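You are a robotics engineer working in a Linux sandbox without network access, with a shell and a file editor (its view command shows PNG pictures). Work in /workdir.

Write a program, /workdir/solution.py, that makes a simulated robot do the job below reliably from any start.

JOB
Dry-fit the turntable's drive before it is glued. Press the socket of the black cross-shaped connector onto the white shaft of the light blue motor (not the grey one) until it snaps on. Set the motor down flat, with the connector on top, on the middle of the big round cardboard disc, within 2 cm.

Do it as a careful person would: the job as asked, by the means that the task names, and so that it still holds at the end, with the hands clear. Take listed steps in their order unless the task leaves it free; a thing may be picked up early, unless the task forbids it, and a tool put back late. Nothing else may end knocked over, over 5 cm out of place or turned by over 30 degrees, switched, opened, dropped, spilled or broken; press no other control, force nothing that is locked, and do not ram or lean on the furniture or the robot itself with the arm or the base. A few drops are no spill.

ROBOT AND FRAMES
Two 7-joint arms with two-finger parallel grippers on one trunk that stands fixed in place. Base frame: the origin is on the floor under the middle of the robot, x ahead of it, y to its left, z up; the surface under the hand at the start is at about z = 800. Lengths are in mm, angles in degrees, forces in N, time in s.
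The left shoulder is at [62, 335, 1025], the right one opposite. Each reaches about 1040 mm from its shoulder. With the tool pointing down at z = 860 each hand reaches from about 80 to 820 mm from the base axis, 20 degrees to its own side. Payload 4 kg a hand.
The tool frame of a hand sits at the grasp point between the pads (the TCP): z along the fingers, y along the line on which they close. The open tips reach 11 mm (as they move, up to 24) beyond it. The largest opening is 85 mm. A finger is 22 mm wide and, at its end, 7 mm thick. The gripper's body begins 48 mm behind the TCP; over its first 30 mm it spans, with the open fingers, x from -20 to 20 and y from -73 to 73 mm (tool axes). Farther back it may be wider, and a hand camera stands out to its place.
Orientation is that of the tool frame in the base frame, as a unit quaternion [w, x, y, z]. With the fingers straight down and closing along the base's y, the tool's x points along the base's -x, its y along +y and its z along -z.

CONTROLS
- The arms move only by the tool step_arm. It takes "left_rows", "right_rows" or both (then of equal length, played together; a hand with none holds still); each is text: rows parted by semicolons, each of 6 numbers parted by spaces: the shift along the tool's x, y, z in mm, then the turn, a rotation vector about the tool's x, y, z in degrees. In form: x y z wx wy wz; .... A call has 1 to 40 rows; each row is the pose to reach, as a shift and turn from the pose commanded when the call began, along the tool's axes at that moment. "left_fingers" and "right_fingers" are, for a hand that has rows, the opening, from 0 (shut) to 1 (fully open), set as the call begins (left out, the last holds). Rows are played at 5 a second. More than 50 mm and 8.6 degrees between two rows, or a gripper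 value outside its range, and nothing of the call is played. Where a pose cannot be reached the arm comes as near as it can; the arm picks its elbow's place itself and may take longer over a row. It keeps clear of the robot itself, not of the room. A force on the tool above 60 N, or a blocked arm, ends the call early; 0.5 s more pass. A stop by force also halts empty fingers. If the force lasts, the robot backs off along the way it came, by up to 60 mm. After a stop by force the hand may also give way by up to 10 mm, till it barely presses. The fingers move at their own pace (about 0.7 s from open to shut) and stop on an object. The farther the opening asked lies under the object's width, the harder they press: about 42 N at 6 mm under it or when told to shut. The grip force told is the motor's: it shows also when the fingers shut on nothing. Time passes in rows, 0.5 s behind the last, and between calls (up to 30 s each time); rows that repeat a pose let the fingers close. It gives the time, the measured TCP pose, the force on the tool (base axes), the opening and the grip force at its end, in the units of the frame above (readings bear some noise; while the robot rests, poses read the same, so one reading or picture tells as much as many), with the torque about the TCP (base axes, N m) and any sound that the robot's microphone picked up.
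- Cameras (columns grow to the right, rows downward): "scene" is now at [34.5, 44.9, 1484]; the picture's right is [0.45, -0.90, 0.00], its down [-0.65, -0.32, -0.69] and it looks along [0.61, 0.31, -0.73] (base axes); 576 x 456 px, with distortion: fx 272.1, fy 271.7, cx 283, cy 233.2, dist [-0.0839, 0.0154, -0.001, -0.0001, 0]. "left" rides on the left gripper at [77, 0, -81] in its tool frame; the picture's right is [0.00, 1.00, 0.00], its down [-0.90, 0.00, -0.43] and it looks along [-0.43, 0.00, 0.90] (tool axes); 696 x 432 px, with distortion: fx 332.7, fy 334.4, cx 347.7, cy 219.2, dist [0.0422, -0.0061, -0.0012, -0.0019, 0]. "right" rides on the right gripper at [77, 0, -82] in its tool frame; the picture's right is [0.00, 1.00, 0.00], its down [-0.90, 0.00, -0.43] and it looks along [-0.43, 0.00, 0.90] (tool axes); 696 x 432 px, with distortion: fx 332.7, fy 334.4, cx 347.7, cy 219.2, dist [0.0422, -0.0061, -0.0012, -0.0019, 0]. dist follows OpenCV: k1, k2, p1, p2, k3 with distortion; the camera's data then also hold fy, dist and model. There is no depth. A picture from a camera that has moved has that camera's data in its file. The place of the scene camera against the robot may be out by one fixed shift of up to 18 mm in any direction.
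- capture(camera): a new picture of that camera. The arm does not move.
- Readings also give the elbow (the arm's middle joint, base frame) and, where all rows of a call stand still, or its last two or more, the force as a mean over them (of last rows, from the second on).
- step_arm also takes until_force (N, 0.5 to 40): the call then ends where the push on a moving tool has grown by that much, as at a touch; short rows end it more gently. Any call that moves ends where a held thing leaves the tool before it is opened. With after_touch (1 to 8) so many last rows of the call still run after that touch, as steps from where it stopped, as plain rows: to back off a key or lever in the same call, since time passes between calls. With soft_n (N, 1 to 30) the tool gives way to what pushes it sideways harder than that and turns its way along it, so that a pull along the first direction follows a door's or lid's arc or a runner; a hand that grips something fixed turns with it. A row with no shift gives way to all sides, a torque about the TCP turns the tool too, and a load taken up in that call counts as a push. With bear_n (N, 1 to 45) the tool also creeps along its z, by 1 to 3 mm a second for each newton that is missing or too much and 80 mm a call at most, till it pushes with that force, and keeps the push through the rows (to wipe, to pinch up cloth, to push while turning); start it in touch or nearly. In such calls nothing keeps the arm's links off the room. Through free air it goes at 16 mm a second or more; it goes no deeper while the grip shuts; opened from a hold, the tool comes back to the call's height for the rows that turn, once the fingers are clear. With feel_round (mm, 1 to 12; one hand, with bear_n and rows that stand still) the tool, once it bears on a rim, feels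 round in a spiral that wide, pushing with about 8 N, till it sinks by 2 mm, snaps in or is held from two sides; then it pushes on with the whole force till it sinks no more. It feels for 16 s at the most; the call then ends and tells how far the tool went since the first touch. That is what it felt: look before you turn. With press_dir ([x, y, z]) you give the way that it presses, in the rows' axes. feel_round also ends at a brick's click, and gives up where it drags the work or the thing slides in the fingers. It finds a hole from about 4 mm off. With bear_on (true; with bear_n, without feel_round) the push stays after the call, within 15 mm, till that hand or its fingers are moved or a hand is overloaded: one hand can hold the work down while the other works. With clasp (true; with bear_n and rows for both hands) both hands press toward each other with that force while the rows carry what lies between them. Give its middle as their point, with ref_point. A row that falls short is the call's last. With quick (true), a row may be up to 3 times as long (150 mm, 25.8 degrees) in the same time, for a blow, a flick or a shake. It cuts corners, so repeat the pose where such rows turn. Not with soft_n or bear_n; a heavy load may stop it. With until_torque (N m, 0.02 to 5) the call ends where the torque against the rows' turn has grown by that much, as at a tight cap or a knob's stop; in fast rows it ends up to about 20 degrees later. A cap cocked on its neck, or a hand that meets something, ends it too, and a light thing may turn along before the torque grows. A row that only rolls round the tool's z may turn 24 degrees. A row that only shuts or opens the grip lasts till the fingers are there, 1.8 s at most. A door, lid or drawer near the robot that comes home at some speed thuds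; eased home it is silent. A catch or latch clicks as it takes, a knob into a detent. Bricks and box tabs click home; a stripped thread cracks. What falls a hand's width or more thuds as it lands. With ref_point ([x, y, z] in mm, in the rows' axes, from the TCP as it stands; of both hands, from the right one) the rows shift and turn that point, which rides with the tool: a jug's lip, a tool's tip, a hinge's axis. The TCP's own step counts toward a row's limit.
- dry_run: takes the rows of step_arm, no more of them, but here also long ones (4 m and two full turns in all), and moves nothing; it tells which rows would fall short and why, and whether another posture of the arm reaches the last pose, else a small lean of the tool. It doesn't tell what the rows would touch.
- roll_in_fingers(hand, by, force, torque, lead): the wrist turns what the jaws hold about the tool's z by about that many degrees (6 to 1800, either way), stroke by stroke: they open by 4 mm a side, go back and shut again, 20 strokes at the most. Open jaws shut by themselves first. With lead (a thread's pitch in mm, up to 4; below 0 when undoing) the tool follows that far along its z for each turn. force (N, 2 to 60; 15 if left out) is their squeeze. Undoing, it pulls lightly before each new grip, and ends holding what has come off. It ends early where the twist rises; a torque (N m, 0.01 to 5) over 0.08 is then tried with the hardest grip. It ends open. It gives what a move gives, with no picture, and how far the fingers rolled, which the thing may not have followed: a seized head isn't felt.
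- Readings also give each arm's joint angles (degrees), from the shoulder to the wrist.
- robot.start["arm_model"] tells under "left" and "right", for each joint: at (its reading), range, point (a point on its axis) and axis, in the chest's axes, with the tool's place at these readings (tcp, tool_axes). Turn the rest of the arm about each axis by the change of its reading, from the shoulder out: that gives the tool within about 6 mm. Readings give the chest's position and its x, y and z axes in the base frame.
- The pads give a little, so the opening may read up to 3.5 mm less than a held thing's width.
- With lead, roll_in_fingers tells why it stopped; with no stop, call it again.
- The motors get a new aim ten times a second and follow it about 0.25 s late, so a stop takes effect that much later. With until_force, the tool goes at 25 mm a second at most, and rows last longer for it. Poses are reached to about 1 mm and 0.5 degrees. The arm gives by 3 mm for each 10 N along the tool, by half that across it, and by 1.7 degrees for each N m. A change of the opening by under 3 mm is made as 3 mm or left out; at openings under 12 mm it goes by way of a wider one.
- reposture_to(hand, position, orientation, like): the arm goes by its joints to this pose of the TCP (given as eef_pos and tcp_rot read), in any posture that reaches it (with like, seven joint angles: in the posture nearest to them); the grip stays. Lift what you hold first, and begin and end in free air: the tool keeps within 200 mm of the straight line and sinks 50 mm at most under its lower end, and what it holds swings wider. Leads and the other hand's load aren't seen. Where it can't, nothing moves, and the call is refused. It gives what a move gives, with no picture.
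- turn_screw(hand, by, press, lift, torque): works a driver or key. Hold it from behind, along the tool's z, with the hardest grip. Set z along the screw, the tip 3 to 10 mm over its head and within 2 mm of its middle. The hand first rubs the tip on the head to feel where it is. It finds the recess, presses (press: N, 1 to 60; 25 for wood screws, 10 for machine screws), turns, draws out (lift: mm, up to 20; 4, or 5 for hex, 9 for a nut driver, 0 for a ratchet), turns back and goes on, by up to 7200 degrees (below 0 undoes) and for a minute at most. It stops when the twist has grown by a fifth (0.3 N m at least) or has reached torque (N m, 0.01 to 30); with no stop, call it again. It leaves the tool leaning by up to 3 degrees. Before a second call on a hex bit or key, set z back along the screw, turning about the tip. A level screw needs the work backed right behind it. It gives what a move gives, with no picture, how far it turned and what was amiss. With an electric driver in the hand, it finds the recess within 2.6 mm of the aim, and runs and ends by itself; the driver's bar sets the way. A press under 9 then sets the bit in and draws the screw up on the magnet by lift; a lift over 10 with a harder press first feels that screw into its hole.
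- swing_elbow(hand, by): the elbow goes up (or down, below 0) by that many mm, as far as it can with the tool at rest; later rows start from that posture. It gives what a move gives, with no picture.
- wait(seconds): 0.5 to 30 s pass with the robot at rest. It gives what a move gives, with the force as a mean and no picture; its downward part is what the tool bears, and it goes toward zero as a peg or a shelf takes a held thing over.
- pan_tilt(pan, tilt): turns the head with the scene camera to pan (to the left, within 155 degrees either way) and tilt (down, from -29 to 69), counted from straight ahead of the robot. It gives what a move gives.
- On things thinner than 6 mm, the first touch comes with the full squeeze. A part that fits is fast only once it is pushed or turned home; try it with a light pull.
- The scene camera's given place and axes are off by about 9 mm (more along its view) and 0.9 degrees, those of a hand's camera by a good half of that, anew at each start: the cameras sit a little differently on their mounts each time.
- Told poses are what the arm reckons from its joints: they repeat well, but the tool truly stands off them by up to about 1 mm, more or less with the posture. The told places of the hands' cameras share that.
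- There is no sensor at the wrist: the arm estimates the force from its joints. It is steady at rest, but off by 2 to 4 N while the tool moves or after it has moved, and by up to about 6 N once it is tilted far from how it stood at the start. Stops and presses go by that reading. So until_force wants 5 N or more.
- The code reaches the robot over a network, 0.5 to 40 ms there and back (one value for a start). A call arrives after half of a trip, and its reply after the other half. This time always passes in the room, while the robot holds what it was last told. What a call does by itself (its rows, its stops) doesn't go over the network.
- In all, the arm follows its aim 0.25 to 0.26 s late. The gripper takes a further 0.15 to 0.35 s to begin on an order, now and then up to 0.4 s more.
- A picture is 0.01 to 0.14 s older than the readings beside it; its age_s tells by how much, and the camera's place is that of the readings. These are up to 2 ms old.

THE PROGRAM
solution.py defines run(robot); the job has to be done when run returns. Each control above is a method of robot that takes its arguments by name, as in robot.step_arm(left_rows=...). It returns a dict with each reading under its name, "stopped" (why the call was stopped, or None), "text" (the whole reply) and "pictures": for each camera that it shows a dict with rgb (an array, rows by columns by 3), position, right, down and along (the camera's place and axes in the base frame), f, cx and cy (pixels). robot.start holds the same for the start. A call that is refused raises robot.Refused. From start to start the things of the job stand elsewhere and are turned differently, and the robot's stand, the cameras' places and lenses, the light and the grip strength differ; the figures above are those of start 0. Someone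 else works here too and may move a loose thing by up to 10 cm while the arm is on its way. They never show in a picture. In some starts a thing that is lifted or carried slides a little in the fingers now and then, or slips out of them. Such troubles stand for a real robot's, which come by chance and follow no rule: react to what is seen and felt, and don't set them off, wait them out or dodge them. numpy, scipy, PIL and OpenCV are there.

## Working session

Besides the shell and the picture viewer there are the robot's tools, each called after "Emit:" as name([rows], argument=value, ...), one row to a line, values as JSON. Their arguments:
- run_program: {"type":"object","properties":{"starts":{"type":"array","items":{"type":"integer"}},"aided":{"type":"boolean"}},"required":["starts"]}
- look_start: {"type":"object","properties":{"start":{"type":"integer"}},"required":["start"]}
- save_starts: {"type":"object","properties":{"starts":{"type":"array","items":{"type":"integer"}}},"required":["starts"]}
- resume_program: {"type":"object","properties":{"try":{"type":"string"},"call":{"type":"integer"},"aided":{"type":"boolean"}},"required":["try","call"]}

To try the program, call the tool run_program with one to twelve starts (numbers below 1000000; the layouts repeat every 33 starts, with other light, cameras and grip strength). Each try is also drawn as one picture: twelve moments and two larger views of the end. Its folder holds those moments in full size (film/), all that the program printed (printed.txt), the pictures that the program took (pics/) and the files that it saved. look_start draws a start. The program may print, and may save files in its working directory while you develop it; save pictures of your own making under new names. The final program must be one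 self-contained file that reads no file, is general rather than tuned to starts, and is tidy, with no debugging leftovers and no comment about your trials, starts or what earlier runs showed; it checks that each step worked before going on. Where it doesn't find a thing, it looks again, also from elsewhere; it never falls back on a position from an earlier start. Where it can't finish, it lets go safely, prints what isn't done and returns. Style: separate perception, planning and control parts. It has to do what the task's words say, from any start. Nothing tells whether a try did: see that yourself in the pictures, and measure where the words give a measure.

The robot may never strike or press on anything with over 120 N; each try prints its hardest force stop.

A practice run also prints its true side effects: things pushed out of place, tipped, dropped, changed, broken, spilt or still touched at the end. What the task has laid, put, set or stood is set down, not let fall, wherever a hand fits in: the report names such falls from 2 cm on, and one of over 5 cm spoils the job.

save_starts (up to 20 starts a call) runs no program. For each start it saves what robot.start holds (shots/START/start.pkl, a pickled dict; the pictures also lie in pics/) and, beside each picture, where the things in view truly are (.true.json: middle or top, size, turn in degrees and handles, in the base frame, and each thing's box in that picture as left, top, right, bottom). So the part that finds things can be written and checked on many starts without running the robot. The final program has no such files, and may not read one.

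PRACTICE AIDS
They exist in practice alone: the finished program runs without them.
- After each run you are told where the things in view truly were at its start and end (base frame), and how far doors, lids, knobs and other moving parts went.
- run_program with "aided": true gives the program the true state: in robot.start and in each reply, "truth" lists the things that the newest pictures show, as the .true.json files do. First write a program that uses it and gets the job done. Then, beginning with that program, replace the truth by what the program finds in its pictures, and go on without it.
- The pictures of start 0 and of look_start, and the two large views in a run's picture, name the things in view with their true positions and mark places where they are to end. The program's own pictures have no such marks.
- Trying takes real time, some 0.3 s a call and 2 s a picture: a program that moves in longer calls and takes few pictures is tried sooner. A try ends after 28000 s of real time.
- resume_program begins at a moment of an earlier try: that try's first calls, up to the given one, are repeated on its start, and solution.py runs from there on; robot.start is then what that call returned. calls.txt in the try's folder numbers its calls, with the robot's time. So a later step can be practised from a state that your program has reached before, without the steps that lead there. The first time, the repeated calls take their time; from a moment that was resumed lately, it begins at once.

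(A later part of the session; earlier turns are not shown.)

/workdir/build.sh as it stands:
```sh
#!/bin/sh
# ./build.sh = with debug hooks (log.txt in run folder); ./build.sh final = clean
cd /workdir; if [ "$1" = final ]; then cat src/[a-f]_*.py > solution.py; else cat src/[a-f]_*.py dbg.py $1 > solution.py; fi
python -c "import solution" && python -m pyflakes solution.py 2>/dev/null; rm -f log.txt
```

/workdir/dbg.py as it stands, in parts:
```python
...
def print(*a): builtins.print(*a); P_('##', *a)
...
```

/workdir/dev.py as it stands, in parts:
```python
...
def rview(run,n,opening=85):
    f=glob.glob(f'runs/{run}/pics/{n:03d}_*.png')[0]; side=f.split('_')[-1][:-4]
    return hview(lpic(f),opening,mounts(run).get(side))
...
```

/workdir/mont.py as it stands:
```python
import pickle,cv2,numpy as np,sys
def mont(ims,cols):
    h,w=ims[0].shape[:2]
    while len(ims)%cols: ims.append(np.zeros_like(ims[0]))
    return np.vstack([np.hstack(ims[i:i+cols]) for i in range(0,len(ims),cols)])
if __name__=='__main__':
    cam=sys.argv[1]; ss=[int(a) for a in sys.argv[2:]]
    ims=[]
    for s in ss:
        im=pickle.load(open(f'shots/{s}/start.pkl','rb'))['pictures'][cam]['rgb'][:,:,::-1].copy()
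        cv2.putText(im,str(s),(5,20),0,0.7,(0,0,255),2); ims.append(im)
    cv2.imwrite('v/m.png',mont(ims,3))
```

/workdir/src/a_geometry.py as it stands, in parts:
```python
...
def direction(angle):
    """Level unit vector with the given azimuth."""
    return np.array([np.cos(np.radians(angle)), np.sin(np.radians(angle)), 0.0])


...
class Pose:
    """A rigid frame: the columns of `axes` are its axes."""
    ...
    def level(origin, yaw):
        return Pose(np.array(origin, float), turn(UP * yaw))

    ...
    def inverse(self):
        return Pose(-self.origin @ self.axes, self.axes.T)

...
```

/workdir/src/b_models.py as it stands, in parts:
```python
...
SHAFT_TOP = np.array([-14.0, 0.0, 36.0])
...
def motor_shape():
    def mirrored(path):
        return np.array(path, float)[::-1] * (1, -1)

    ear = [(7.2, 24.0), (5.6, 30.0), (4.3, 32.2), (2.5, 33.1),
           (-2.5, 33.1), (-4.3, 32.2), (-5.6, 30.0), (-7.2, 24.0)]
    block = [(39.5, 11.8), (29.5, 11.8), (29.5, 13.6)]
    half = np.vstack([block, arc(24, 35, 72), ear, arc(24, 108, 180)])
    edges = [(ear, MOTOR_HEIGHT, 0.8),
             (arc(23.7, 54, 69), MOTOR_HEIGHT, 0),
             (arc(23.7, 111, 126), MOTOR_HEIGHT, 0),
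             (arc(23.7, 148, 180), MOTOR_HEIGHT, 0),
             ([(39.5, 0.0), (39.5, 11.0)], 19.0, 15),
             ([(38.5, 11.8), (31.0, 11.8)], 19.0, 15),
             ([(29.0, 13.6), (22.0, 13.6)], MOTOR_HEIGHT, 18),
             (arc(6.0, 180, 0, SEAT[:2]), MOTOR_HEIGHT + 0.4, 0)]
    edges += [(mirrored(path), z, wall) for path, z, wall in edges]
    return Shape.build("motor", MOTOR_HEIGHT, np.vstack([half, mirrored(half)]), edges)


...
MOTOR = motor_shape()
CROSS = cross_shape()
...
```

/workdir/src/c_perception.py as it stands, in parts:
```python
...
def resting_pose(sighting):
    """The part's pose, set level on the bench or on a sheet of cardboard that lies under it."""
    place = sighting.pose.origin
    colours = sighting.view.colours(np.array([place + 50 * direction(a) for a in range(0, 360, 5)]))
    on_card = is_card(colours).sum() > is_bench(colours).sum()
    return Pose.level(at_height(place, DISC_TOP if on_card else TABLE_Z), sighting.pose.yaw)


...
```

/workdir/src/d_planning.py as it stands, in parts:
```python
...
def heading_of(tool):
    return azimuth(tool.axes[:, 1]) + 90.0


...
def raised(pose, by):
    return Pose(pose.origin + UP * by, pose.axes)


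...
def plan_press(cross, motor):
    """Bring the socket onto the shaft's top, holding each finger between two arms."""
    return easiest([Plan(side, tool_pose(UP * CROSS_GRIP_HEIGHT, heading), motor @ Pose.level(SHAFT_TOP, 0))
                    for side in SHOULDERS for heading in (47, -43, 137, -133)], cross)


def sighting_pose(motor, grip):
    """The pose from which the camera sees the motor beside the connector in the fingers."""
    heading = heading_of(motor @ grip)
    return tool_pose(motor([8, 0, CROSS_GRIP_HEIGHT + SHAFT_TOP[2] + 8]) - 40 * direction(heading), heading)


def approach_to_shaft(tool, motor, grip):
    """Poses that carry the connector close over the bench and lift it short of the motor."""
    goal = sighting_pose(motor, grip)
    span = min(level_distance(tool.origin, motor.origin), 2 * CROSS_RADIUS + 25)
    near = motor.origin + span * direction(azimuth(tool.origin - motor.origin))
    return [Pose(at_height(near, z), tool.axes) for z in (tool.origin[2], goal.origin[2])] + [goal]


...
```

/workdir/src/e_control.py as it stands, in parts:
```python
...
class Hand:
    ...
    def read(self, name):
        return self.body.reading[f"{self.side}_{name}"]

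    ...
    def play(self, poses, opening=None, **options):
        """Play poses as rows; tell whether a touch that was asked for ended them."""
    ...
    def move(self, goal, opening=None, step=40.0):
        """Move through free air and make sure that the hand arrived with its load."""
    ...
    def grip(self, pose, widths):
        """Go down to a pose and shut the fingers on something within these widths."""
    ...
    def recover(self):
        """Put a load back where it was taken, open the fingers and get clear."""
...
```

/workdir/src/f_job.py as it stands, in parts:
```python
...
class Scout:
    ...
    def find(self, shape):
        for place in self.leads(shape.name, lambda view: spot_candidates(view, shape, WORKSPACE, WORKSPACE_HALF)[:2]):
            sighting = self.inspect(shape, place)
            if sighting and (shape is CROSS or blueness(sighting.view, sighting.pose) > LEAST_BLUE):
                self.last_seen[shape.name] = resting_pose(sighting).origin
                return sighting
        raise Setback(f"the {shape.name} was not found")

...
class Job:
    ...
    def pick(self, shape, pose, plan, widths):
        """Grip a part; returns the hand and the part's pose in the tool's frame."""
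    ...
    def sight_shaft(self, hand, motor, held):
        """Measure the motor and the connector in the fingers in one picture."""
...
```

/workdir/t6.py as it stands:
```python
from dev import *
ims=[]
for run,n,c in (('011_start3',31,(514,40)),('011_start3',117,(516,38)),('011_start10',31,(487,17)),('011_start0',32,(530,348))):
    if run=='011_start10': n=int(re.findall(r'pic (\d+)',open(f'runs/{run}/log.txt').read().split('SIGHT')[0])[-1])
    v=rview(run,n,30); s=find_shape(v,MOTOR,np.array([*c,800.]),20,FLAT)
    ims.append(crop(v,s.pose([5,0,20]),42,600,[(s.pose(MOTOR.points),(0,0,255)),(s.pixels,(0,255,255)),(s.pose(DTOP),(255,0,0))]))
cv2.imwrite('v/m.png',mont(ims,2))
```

View /workdir/v/m.png

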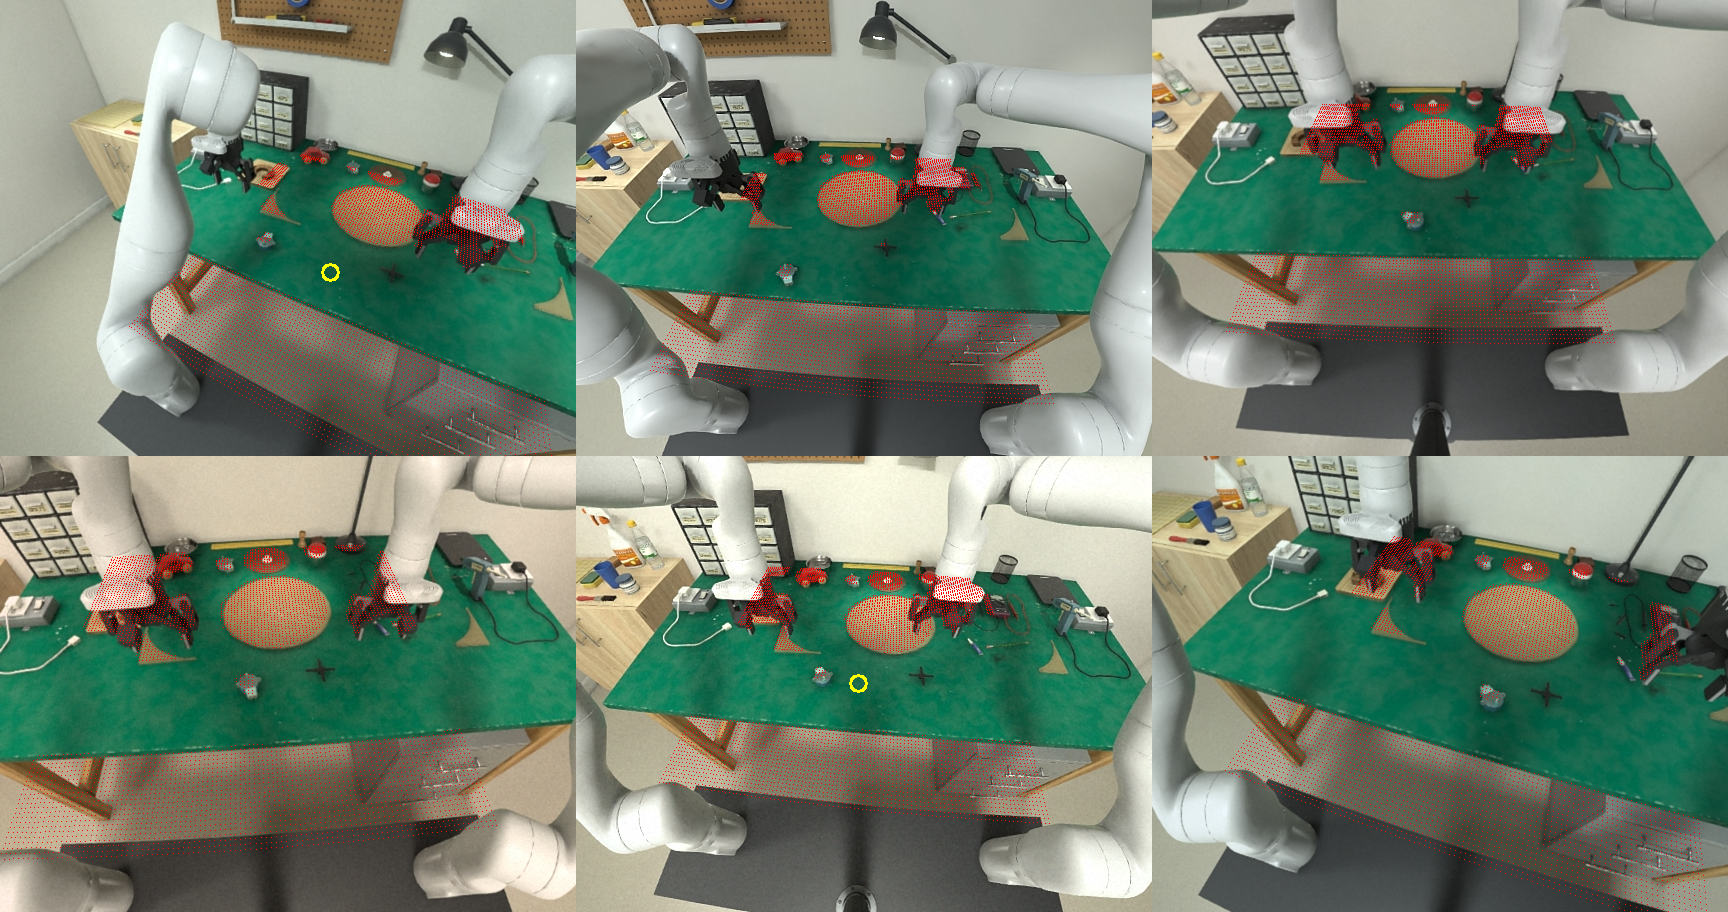

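```bash
cd /workdir && ls runs/011_start3/pics | grep png | tr '\n' ' '; grep "  pic" runs/011_start3/log.txt | tr '\n' ' '; python - <<'EOF'
s=open('dev.py').read()
s=s.replace("f=glob.glob(f'runs/{run}/pics/{n:03d}_*.png')[0];","N=[int(a) for a in re.findall(r'  pic (\\d+)',open(f'runs/{run}/log.txt').read())]; f=[f for f in sorted(glob.glob(f'runs/{run}/pics/*.png')) if '/000_' not in f][N.index(n)];")
open('dev.py','w').write(s)
EOF
python t6.py
```

```text
000_left.png 000_right.png 000_scene.png 007_scene.png 009_left.png 014_scene.png 016_right.png 018_right.png 021_right.png 023_right.png 026_right.png 028_right.png 038_right.png 053_right.png 068_right.png 085_right.png 101_right.png 124_right.png 127_right.png 129_right.png 138_right.png 158_right.png 161_right.png 186_scene.png 188_right.png 190_right.png 195_scene.png 197_right.png 199_right.png 211_right.png 213_right.png   pic 5 scene   pic 7 left   pic 11 scene   pic 13 right   pic 15 right   pic 17 right   pic 19 right   pic 21 right   pic 23 right   pic 31 right   pic 44 right   pic 57 right   pic 71 right   pic 85 right   pic 105 right   pic 107 right   pic 109 right   pic 117 right   pic 135 right   pic 137 right   pic 160 scene   pic 162 right   pic 164 right   pic 168 scene   pic 170 right   pic 172 right   pic 182 right   pic 184 right 
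```

View /workdir/v/m.png

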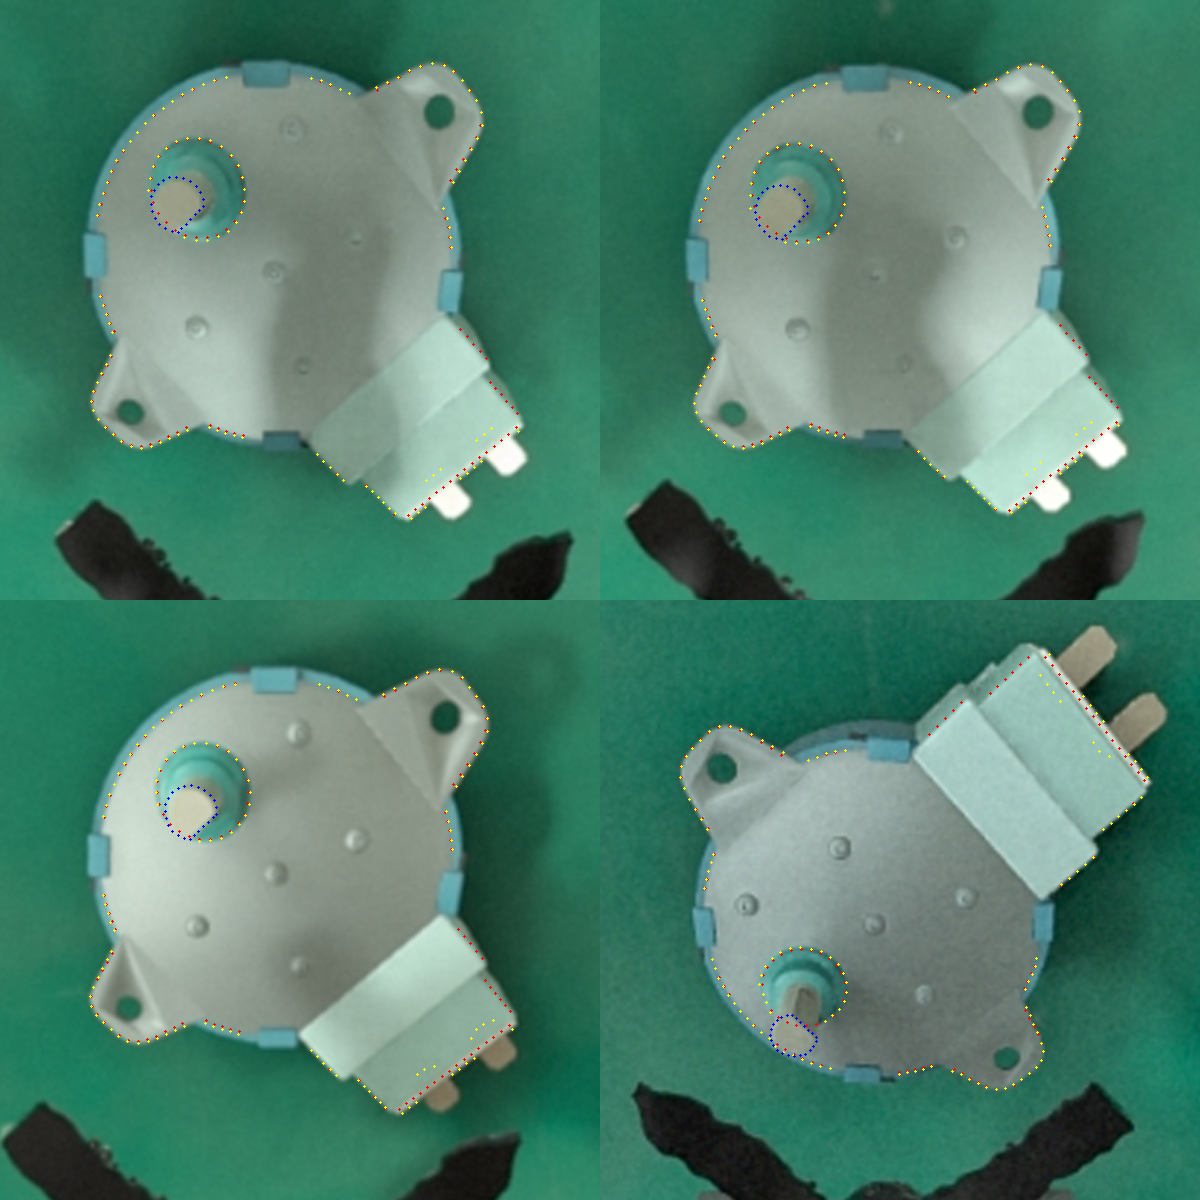

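```bash
cd /workdir && python - <<'EOF'
p='src/b_models.py'; s=open(p).read()
s=s.replace("             ([(39.5, 0.0), (39.5, 11.0)], 19.0, 15),\n","             ([(39.5, 0.0), (39.5, 2.0)], 19.0, 15),\n             ([(39.5, 9.0), (39.5, 11.0)], 19.0, 15),\n")
open(p,'w').write(s)
EOF
cat > q2.py <<'EOF'
def run(robot):
    import pickle
    job=Job(robot); motor=resting_pose(job.scout.find(MOTOR)); cross=resting_pose(job.scout.find(CROSS))
    plan=plan_press(cross,motor); hand,held=job.pick(CROSS,cross,plan,(24,39))
    for pose in approach_to_shaft(hand.aim,motor,plan.grip): hand.move(pose,step=25.)
    rng=np.random.default_rng(1); R=[]
    for i in range(32):
        motor,held=job.sight_shaft(hand,motor,held)
        off=1.5*np.sqrt((i+.5)/32)*direction(137.5*i)
        mouth=motor@Pose.level(SHAFT_TOP+off,0)@held.inverse()
        rel=lambda: Pose.level(-SHAFT_TOP,0)@motor.inverse()@hand.pose@held
        hand.move(raised(mouth,6),step=15.); hand.move(raised(mouth,2)); f0=hand.upward_force; L=[]
        for k in range(12):
            hand.play([raised(hand.aim,-1.5)]); L.append((*rel().origin,hand.upward_force-f0,rel().yaw,rel().tilt))
            if L[-1][3]>9 or L[-1][2]<-1.5: break
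        R.append((off,np.array(L),(plan.grip@held).origin,(plan.grip@held).axes)); pickle.dump((plan.side,heading_of(plan.grip),R),open('taps.pkl','wb'))
        hand.move(raised(mouth,8),step=6.); hand.move(sighting_pose(motor,plan.grip),step=15.)
    job.recover()
EOF
./build.sh q2.py
```

```text
(no output)
```

Emit:
run_program(starts=[3,5,20,16], aided=true)

```text
start 3: the program crashed; ended at 93 s after 74 calls; force stops 0; side effects: connector is still touched; motor doesn't lie flat; picture: runs/013_start3/film.png
truly, at the start (base frame, mm): blue motor shaft middle [528.0, 43.0, 830.0], turned to 0.0 degrees (shut 0.0, open 360.0); blue turntable motor middle [507.0, 38.0, 812.0], turned -167.0 degrees; cardboard disc middle top [800.0, -50.0, 804.0], turned -90.0 degrees; black cross connector middle [546.0, -148.0, 807.0], turned -90.0 degrees; super glue tube middle [699.0, -348.0, 805.0], turned 118.0 degrees; super glue tube cap middle [726.0, -334.0, 806.0], turned 118.0 degrees; big cardboard offcut middle [695.0, 269.0, 802.0], turned -88.0 degrees; pencil middle [725.0, -475.0, 804.0], turned -76.0 degrees; middle black plastic scrap middle [835.0, -338.0, 801.0], turned -115.0 degrees; cardboard disc middle [799.0, -49.0, 804.0], turned -90.0 degrees
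truly, at the end (base frame, mm): blue motor shaft middle [475.0, 59.0, 840.0], turned to -0.0 degrees (shut 0.0, open 360.0); blue turntable motor middle [459.0, 55.0, 817.0], turned -167.0 degrees; cardboard disc middle top [800.0, -50.0, 804.0], turned -90.0 degrees; black cross connector middle [476.0, 58.0, 851.0], turned -167.0 degrees; big cardboard offcut middle [695.0, 269.0, 802.0], turned -88.0 degrees; cardboard disc middle [799.0, -49.0, 804.0], turned -90.0 degrees; motor lead connector middle [715.0, 566.0, 805.0], turned -32.0 degrees; motor lead middle [678.0, 722.0, 811.0]
truly, parts that move: blue motor shaft turns from 0 (shut) to 360 (open) degrees: 0 at the start, 0 to 0 on the way, -0 at the end
Traceback (most recent call last):
  File "solution.py", line 1163, in run
    motor,held=job.sight_shaft(hand,motor,held)
               ~~~~~~~~~~~~~~~^^^^^^^^^^^^^^^^^
  File "solution.py", line 1131, in g
    r = f(*a, **k)
  File "solution.py", line 1072, in sight_shaft
    raise Setback("the motor is not where it was")
<run_path>.Setback: the motor is not where it was

start 5: the program ran to its end; ended at 341 s after 364 calls; force stops 0; side effects: none; picture: runs/013_start5/film.png
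truly, at the start (base frame, mm): blue motor shaft middle [475.0, 13.0, 830.0], turned to 0.0 degrees (shut 0.0, open 360.0); blue turntable motor middle [492.0, 28.0, 812.0], turned 42.0 degrees; cardboard disc middle top [800.0, 0.0, 804.0], turned -90.0 degrees; big cardboard offcut middle [695.0, 319.0, 802.0], turned -88.0 degrees; black cross connector middle [546.0, -98.0, 807.0], turned -90.0 degrees; super glue tube middle [699.0, -298.0, 805.0], turned 118.0 degrees; super glue tube cap middle [726.0, -284.0, 806.0], turned 118.0 degrees
truly, at the end (base frame, mm): blue motor shaft middle [466.0, 8.0, 830.0], turned to 0.0 degrees (shut 0.0, open 360.0); blue turntable motor middle [482.0, 23.0, 812.0], turned 42.0 degrees; cardboard disc middle top [800.0, 0.0, 804.0], turned -90.0 degrees; black cross connector middle [546.0, -97.0, 807.0], turned -90.0 degrees; super glue tube middle [699.0, -298.0, 805.0], turned 118.0 degrees; cardboard disc middle [799.0, 1.0, 804.0], turned -90.0 degrees; pencil middle [725.0, -425.0, 804.0], turned -76.0 degrees; big cardboard offcut middle [695.0, 319.0, 802.0], turned -88.0 degrees; long black plastic scrap middle [905.0, -292.0, 801.0], turned -28.0 degrees; motor lead connector middle [715.0, 616.0, 805.0], turned -32.0 degrees; black test lead middle [914.0, -343.0, 803.0]
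truly, parts that move: blue motor shaft turns from 0 (shut) to 360 (open) degrees: 0 at the start, 0 to 0 on the way, 0 at the end

start 20: the program ran to its end; ended at 347 s after 367 calls; force stops 0; side effects: none; picture: runs/013_start20/film.png
truly, at the start (base frame, mm): blue motor shaft middle [466.0, -17.0, 830.0], turned to 0.0 degrees (shut 0.0, open 360.0); blue turntable motor middle [466.0, 5.0, 812.0], turned 90.0 degrees; cardboard disc middle top [750.0, -50.0, 804.0], turned -90.0 degrees; super glue tube middle [649.0, -348.0, 805.0], turned 118.0 degrees; super glue tube cap middle [676.0, -334.0, 806.0], turned 118.0 degrees; big cardboard offcut middle [645.0, 269.0, 802.0], turned -88.0 degrees; black cross connector middle [496.0, -148.0, 807.0], turned -90.0 degrees; pencil middle [675.0, -475.0, 804.0], turned -76.0 degrees; middle black plastic scrap middle [785.0, -338.0, 801.0], turned -115.0 degrees; small cardboard offcut middle [641.0, -609.0, 802.0], turned 1.0 degrees; long black plastic scrap middle [855.0, -342.0, 801.0], turned -28.0 degrees; black test lead middle [864.0, -393.0, 803.0]; black test probe middle [866.0, -412.0, 806.0], turned 177.0 degrees; cardboard disc middle [749.0, -50.0, 804.0], turned -90.0 degrees; multimeter dial middle [879.0, -480.0, 833.0], turned to -48.0 degrees (shut -48.0, open 48.0); multimeter middle [878.0, -480.0, 814.0], turned -90.0 degrees
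truly, at the end (base frame, mm): blue motor shaft middle [461.0, -14.0, 830.0], turned to -0.0 degrees (shut 0.0, open 360.0); blue turntable motor middle [464.0, 8.0, 812.0], turned 84.0 degrees; cardboard disc middle top [750.0, -50.0, 804.0], turned -90.0 degrees; black cross connector middle [496.0, -148.0, 807.0], turned -90.0 degrees; super glue tube middle [649.0, -348.0, 805.0], turned 118.0 degrees; cardboard disc middle [749.0, -50.0, 804.0], turned -90.0 degrees; small cardboard offcut middle [641.0, -609.0, 802.0], turned 1.0 degrees; pencil middle [675.0, -475.0, 804.0], turned -76.0 degrees; long black plastic scrap middle [855.0, -342.0, 801.0], turned -28.0 degrees; glue stick in the gun middle [751.0, -713.0, 913.0], slid to 0.0 (shut 0.0, open 72.0); black test lead middle [864.0, -393.0, 803.0]
truly, parts that move: blue motor shaft turns from 0 (shut) to 360 (open) degrees: 0 at the start, 0 to 0 on the way, -0 at the end; multimeter dial turns from -48 (shut) to 48 (open) degrees: -48 at the start, -48 to -48 on the way, -48 at the end; left turn button turns from 0 (shut) to 90 (open) degrees: 0 at the start, 0 to 0 on the way, 0 at the end; glue stick in the gun slides from 0 (shut) to 72 (open) mm: 0 at the start, 0 to 0 on the way, 0 at the end

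start 16: the program crashed; ended at 32 s after 15 calls; force stops 0; side effects: none; picture: runs/013_start16/film.png
truly, at the start (base frame, mm): blue motor shaft middle [437.0, 315.0, 830.0], turned to 0.0 degrees (shut 0.0, open 360.0); blue turntable motor middle [416.0, 322.0, 812.0], turned 161.0 degrees; cardboard disc middle top [750.0, 0.0, 804.0], turned -90.0 degrees; big cardboard offcut middle [645.0, 319.0, 802.0], turned -88.0 degrees; black cross connector middle [496.0, -98.0, 807.0], turned -90.0 degrees; right turn button middle [762.0, 459.0, 835.0], turned to -0.0 degrees (shut 0.0, open 90.0)
truly, at the end (base frame, mm): blue motor shaft middle [437.0, 315.0, 830.0], turned to 0.0 degrees (shut 0.0, open 360.0); blue turntable motor middle [416.0, 322.0, 812.0], turned 161.0 degrees; black cross connector middle [496.0, -98.0, 807.0], turned -90.0 degrees; cardboard disc middle [749.0, 0.0, 804.0], turned -90.0 degrees; small cardboard offcut middle [641.0, -559.0, 802.0], turned 1.0 degrees; pencil middle [675.0, -425.0, 804.0], turned -76.0 degrees; big cardboard offcut middle [645.0, 319.0, 802.0], turned -88.0 degrees; super glue tube middle [649.0, -298.0, 805.0], turned 118.0 degrees; glue stick in the gun middle [751.0, -663.0, 913.0], slid to 0.0 (shut 0.0, open 72.0); glue gun cord middle [649.0, -770.0, 810.0]
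truly, parts that move: blue motor shaft turns from 0 (shut) to 360 (open) degrees: 0 at the start, 0 to 0 on the way, 0 at the end; right turn button turns from 0 (shut) to 90 (open) degrees: -0 at the start, -0 to -0 on the way, -0 at the end; left turn button turns from 0 (shut) to 90 (open) degrees: 0 at the start, 0 to 0 on the way, 0 at the end; glue stick in the gun slides from 0 (shut) to 72 (open) mm: 0 at the start, 0 to 0 on the way, 0 at the end
Traceback (most recent call last):
  File "solution.py", line 1159, in run
    plan=plan_press(cross,motor); hand,held=job.pick(CROSS,cross,plan,(24,39))
                                            ~~~~~~~~^^^^^^^^^^^^^^^^^^^^^^^^^^
  File "solution.py", line 1131, in g
    r = f(*a, **k)
  File "solution.py", line 1021, in pick
    hand, pose = self.hover(plan.side, shape, pose, plan.grip)
                 ~~~~~~~~~~^^^^^^^^^^^^^^^^^^^^^^^^^^^^^^^^^^^
  File "solution.py", line 1006, in hover
    pose = self.scout.calibrate(hand, shape, pose.origin)
  File "solution.py", line 949, in calibrate
    hand.move(pose, FULL_OPENING)
    ~~~~~~~~~^^^^^^^^^^^^^^^^^^^^
  File "solution.py", line 806, in move
    raise Setback(f"the {self.side} hand did not arrive")
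<run_path>.Setback: the left hand did not arrive
```

```bash
cd /workdir && tail -6 runs/013_start16/log.txt | cut -c1-420; tail -22 runs/013_start3/log.txt | cut -c1-130; cat > t7.py <<'EOF'
from dev import *
import sys
ims=[]
for f in sorted(glob.glob('runs/%s_*/taps.pkl'%sys.argv[1])):
    side,h,R=pickle.load(open(f,'rb')); im=np.full((440,440,3),255,np.uint8); cv2.putText(im,'%s %s %.0f'%(f.split('/')[1],side,h),(5,15),0,.5,(0,0,0))
    for r in (50,100,150): cv2.circle(im,(220,220),r,(200,200,200))
    E=[]
    for off,L,ho,ha in R:
        c=L[np.argmax(L[:,2]<0.6)]; d=L[-1][2]; E.append(c[:2]-off[:2])
        p=(int(220+100*c[0]),int(220-100*c[1])); cv2.circle(im,p,5,(0,160,0) if d<-0.7 else (0,0,255),-1); cv2.putText(im,'%.1f'%d,(p[0]+5,p[1]),0,.35,(0,0,0))
    print(f,len(R),'pos err',np.mean(E,0),np.std(E,0),'held',np.mean([r[2] for r in R],0),np.std([r[2] for r in R],0))
    ims.append(im)
cv2.imwrite('v/m.png',mont(ims,3))
EOF
python t7.py 013
```

```text
  pic 13 right
     fit connector [495.9 -96.8 799.2] yaw -89.8 tilt 0.9 q1.00 s1.00
  FIND connector [ 516. -108.  800.] -> ('[495.9 -96.8 799.2] yaw -89.8 tilt 0.9', 'q1.00 s1.00', None, '')
  PICK connector left h137 l0 goal [436.6 316.  836. ] yaw 160.8 tilt 0.0
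    14 R t27.7 [ 399.6 -500.4 1049.4] h-26 l0.1 F [0.0, 0.3, -0.7] op 85.3 j7 10.2   
    15 L t31.5 [490.7  43.3 977.2] h-26 l0.3 F [0.9, 0.7, 1.9] op 85.3 j7 -47.6   {'left hand out of reach, approached as far as the arm can': 'row 13 (row 13: joint 1 at its end (1 is at the shoulder); short by 18.0 mm and 2.0 degrees)'}
    58 R t78.3 [529.8  42.7 861.9] h-31 l0.5 F [-2.3, -0.8, 7.3] op 29.4 j7 -77.8   
    59 R t79.0 [529.7  42.7 861.8] h-31 l0.5 F [-3.0, -1.3, 8.7] op 29.4 j7 -77.8   
    60 R t79.8 [529.7  42.6 861.6] h-31 l0.5 F [-3.8, -2.0, 11.7] op 29.4 j7 -77.8   
    61 R t81.1 [529.3  42.4 870.1] h-31 l0.6 F [-0.6, 0.6, -1.3] op 29.4 j7 -77.8   
    62 R t82.6 [474.1  58.7 869.6] h-31 l0.3 F [-0.6, 0.4, 0.0] op 29.4 j7 -83.8   
  pic 63 right
     fit motor [515.8  39.3 800. ] yaw -168.3 tilt 0.0 q0.87 s1.00
     fit connector [529.3  40.8 826.6] yaw -148.1 tilt 0.1 q0.08 s0.91
  FIND motor [515.7  39.3 800. ] -> ('[515.8  39.3 800. ] yaw -168.3 tilt 0.0', 'q0.87 s1.00', None, 'blue 0.38')
  SIGHT [515.8  39.3 800. ] yaw -168.3 tilt 0.0 moved [ 0.  -0.2  0. ] held [-0.1 -0.1 25.8] change [ 0.  -0.2  0.3] yaw -0.1 tilt
    64 R t84.5 [529.7  41.8 868.2] h-32 l0.6 F [-0.9, 0.5, 0.1] op 29.4 j7 -78.0   
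    65 R t85.4 [529.6  41.6 863.6] h-31 l0.7 F [0.2, -0.3, 0.7] op 29.4 j7 -78.0   
    66 R t86.2 [529.7  41.5 862.8] h-32 l0.6 F [0.5, -0.2, 1.0] op 29.4 j7 -78.0   
    67 R t86.9 [529.8  41.8 862.3] h-32 l0.6 F [0.2, -0.4, 2.7] op 29.4 j7 -78.0   
    68 R t87.6 [529.7  42.2 862. ] h-31 l0.7 F [0.0, -0.4, 4.5] op 29.4 j7 -78.1   
    69 R t88.4 [529.6  42.3 861.2] h-31 l0.5 F [-0.4, 0.0, 6.5] op 29.4 j7 -78.0   
    70 R t89.1 [529.6  42.3 860.8] h-32 l0.6 F [-1.1, -0.8, 8.4] op 29.4 j7 -78.1   
    71 R t89.8 [529.7  42.4 860.3] h-32 l0.6 F [-1.7, -1.3, 10.3] op 29.4 j7 -78.1   
    72 R t91.2 [529.7  41.2 870.1] h-31 l0.7 F [-0.5, 0.4, -1.5] op 29.4 j7 -78.5   
    73 R t92.7 [473.6  58.7 870.3] h-31 l0.4 F [-0.3, 0.2, -0.6] op 29.4 j7 -83.9   
  pic 74 right
  FIND motor [515.8  39.3 800. ] -> None
runs/013_start20/taps.pkl 32 pos err [-0.16 -0.06] [0.28 0.29] held [ 0.39 -0.06 -0.72] [0.13 0.11 0.15]
runs/013_start3/taps.pkl 4 pos err [-0.26 -0.11] [0.02 0.15] held [ 0.05 -0.09  0.05] [0.12 0.08 0.1 ]
runs/013_start5/taps.pkl 32 pos err [ 0.19 -0.04] [0.23 0.27] held [0.12 0.63 0.12] [0.16 0.13 0.16]
```

View /workdir/v/m.png

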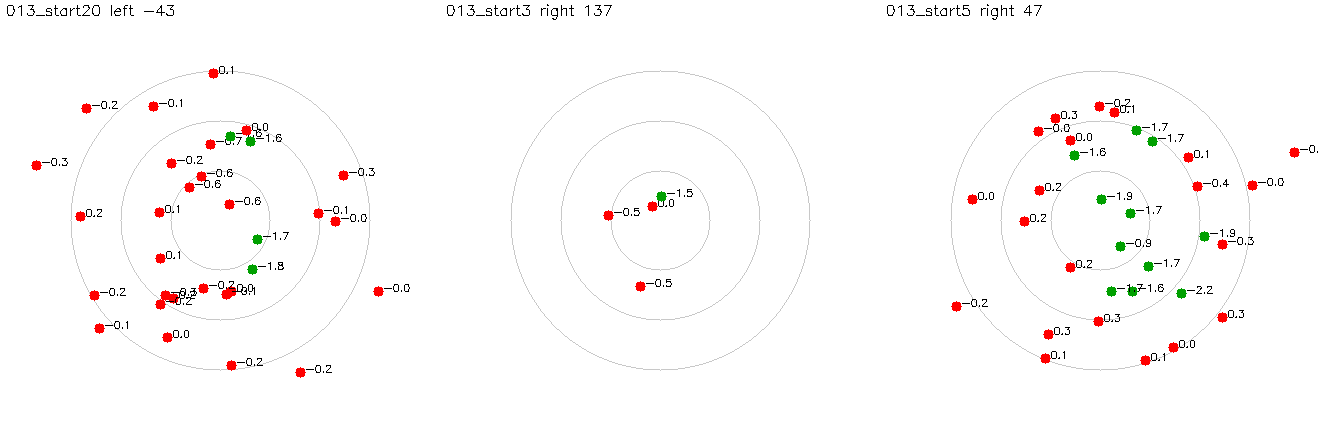

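```bash
cd /workdir; python -c "
import pickle,numpy as np
for s in range(0,33):
    st=pickle.load(open(f'shots/{s}/start.pkl','rb')); print(s,np.round(st['left_joint angles']),np.round(st['left_elbow']),np.round(st['right_joint angles']),np.round(st['right_elbow']))
import json
for side in ('left','right'): print(json.dumps(st['arm_model'][side]))"
```

```text
0 [  22.   32.   60.   82.  -28.   82. -142.] [ 276.  254. 1378.] [ 15.  21. -24.  77.   8.  84. 142.] [ 205. -298. 1418.]
1 [  49.   14.   61.   91.  -12.   82. -168.] [ 139.  253. 1431.] [  1.  34. -40.  74.  21.  79. 141.] [ 292. -334. 1376.]
2 [  6.  14. -22.  86.   5.  81. 151.] [ 159.  325. 1434.] [ -1.  19. -37.  85.  11.  80. 143.] [ 190. -339. 1425.]
3 [ -1.  15. -33.  87.   8.  80. 148.] [ 168.  339. 1431.] [-30.  32. -65.  90.  30.  77. 141.] [ 247. -446. 1383.]
4 [-23.  24. -47.  88.  18.  76. 154.] [ 208.  400. 1413.] [ -0.  33. -40.  74.  21.  80. 142.] [ 286. -339. 1380.]
5 [-22.  24. -52.  80.  19.  85. 151.] [ 214.  402. 1410.] [-38.  16. -70.  90.  15.  85. 147.] [ 139. -403. 1432.]
6 [-26.  38. -74.  80.  36.  88. 134.] [ 283.  448. 1362.] [ 14.  21. -24.  77.   8.  84. 142.] [ 205. -299. 1419.]
7 [130. -37.  85.  86.  37.  96. 138.] [ 227.  511. 1366.] [-16.  28. -51.  78.  22.  84. 146.] [ 245. -392. 1398.]
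8 [  31.   27.   56.   87.  -22.   78. -154.] [ 231.  235. 1397.] [ 35.  16.  -9.  84.   2.  80. 136.] [ 156. -268. 1430.]
9 [ -0.  31. -36.  78.  18.  76. 144.] [ 275.  338. 1386.] [-23.  33. -63.  83.  29.  82. 140.] [ 261. -426. 1382.]
10 [  7.  17. -28.  78.   8.  87. 146.] [ 179.  322. 1428.] [-32.  31. -72.  80.  29.  89. 143.] [ 233. -449. 1389.]
11 [ -2.  20. -22.  82.   7.  79. 160.] [ 203.  342. 1420.] [-18.  16. -51.  88.  12.  82. 146.] [ 162. -371. 1431.]
12 [-34.  25. -58.  92.  22.  75. 152.] [ 197.  432. 1409.] [  0.  33. -38.  76.  20.  77. 142.] [ 286. -335. 1380.]
13 [ -4.  19. -42.  82.  13.  84. 142.] [ 193.  346. 1424.] [-17.  32. -57.  77.  26.  86. 141.] [ 264. -400. 1386.]
14 [  1.  18. -33.  87.  10.  78. 145.] [ 184.  335. 1427.] [-21.  22. -63.  88.  20.  82. 137.] [ 199. -394. 1417.]
15 [-10.  29. -44.  79.  20.  80. 146.] [ 255.  371. 1396.] [-16.  20. -53.  88.  16.  80. 141.] [ 189. -374. 1423.]
16 [115. -39.  75.  96.  38.  94. 139.] [ 179.  561. 1356.] [ 44.  18.  -1.  74.   0.  89. 136.] [ 156. -246. 1426.]
17 [-22.  29. -55.  86.  24.  78. 145.] [ 241.  413. 1396.] [-32.  33. -68.  91.  31.  77. 140.] [ 247. -456. 1380.]
18 [-38.  18. -54.  93.  14.  77. 163.] [ 150.  412. 1428.] [ 34.  17. -10.  90.   3.  73. 135.] [ 163. -266. 1428.]
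19 [-14.  35. -56.  82.  29.  78. 137.] [ 289.  398. 1371.] [  1.  16. -32.  79.   8.  88. 147.] [ 172. -334. 1431.]
20 [-12.  28. -46.  77.  20.  83. 146.] [ 250.  376. 1398.] [  36.   30.   62.   85.  -26.   81. -153.] [ 237. -213. 1388.]
21 [ -5.  16. -37.  88.   9.  80. 147.] [ 168.  347. 1431.] [-41.  34. -81.  86.  34.  88. 140.] [ 226. -488. 1378.]
22 [-39.  26. -87.  87.  26.  91. 133.] [ 194.  453. 1405.] [  0.  23. -42.  83.  16.  80. 137.] [ 222. -336. 1413.]
23 [-49.  30. -85.  86.  30.  91. 146.] [ 188.  495. 1391.] [ 32.  16. -12.  88.   3.  76. 135.] [ 160. -273. 1430.]
24 [ -1.  19. -38.  81.  12.  84. 143.] [ 193.  339. 1424.] [-30.  30. -67.  84.  28.  84. 143.] [ 234. -443. 1391.]
25 [ -1.  11. -27.  84.   5.  86. 154.] [ 139.  338. 1438.] [-30.  21. -72.  84.  20.  89. 139.] [ 182. -412. 1419.]
26 [  24.   29.   57.   86.  -24.   78. -145.] [ 253.  254. 1391.] [ 46.  19.   0.  74.  -0.  87. 135.] [ 159. -237. 1423.]
27 [-51.  42. -86.  82.  42.  93. 150.] [ 224.  551. 1343.] [ 33.  16. -11.  86.   3.  78. 135.] [ 159. -272. 1430.]
28 [ -5.  19. -43.  85.  13.  80. 142.] [ 194.  349. 1423.] [-31.  19. -69.  87.  18.  86. 142.] [ 168. -405. 1425.]
29 [-36.  26. -66.  87.  24.  82. 149.] [ 201.  444. 1405.] [ -8.  31. -45.  78.  22.  80. 144.] [ 267. -368. 1389.]
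30 [  43.   23.   64.   97.  -21.   74. -155.] [ 189.  222. 1411.] [  2.  33. -37.  74.  20.  79. 142.] [ 288. -328. 1379.]
31 [-26.  36. -70.  82.  33.  85. 136.] [ 272.  442. 1371.] [-10.  30. -48.  76.  22.  83. 144.] [ 263. -375. 1391.]
32 [-24.  25. -51.  88.  20.  76. 151.] [ 217.  409. 1407.] [-31.  30. -68.  83.  28.  85. 143.] [ 232. -444. 1391.]
{"at": [-24.09, 25.29, -51.32, 87.9, 20.03, 76.43, 150.7], "range": [[-175.0, 175.0], [-126.0, 126.0], [-175.0, 175.0], [2.0, 145.0], [-175.0, 175.0], [-117.0, 117.0], [-175.0, 175.0]], "point": [[60.0, 330.0, -128.4], [57.8, 334.9, 0.0], [137.2, 377.4, 190.2], [216.8, 408.6, 382.6], [391.1, 304.1, 336.0], [480.9, 253.6, 311.3], [480.9, 253.3, 143.8]], "axis": [[0.0, 0.0, -1.0], [-0.4081, 0.9129, 0.0], [0.39, 0.1743, 0.9042], [0.3893, 0.8587, -0.3334], [0.8483, -0.4753, -0.2336], [0.4887, 0.8724, -0.0004], [0.0008, -0.0009, -1.0]], "slides": [false, false, false, false, false, false, false], "tcp": [481.0, 253.1, 1.8], "tool_axes": [[-1.0, -0.0008, -0.0008], [-0.0008, 1.0, -0.0009], [0.0008, -0.0009, -1.0]]}
{"at": [-30.97, 30.22, -67.94, 83.08, 27.84, 85.11, 143.45], "range": [[-175.0, 175.0], [-126.0, 126.0], [-175.0, 175.0], [2.0, 145.0], [-175.0, 175.0], [-117.0, 117.0], [-175.0, 175.0]], "point": [[60.0, -330.0, -128.4], [57.2, -334.6, 0.0], [144.7, -394.6, 181.8], [232.4, -444.3, 366.6], [396.3, -316.3, 352.2], [481.1, -253.4, 343.3], [481.2, -253.0, 175.9]], "axis": [[0.0, 0.0, 1.0], [0.5146, 0.8575, 0.0], [-0.4315, 0.2589, -0.8641], [-0.4935, 0.7341, 0.4664], [-0.8016, -0.592, 0.0834], [-0.5939, 0.8045, 0.0012], [-0.0008, -0.002, 1.0]], "slides": [false, false, false, false, false, false, false], "tcp": [481.3, -252.7, 33.8], "tool_axes": [[-1.0, 0.002, -0.0008], [0.002, 1.0, 0.002], [0.0008, 0.002, -1.0]]}
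```

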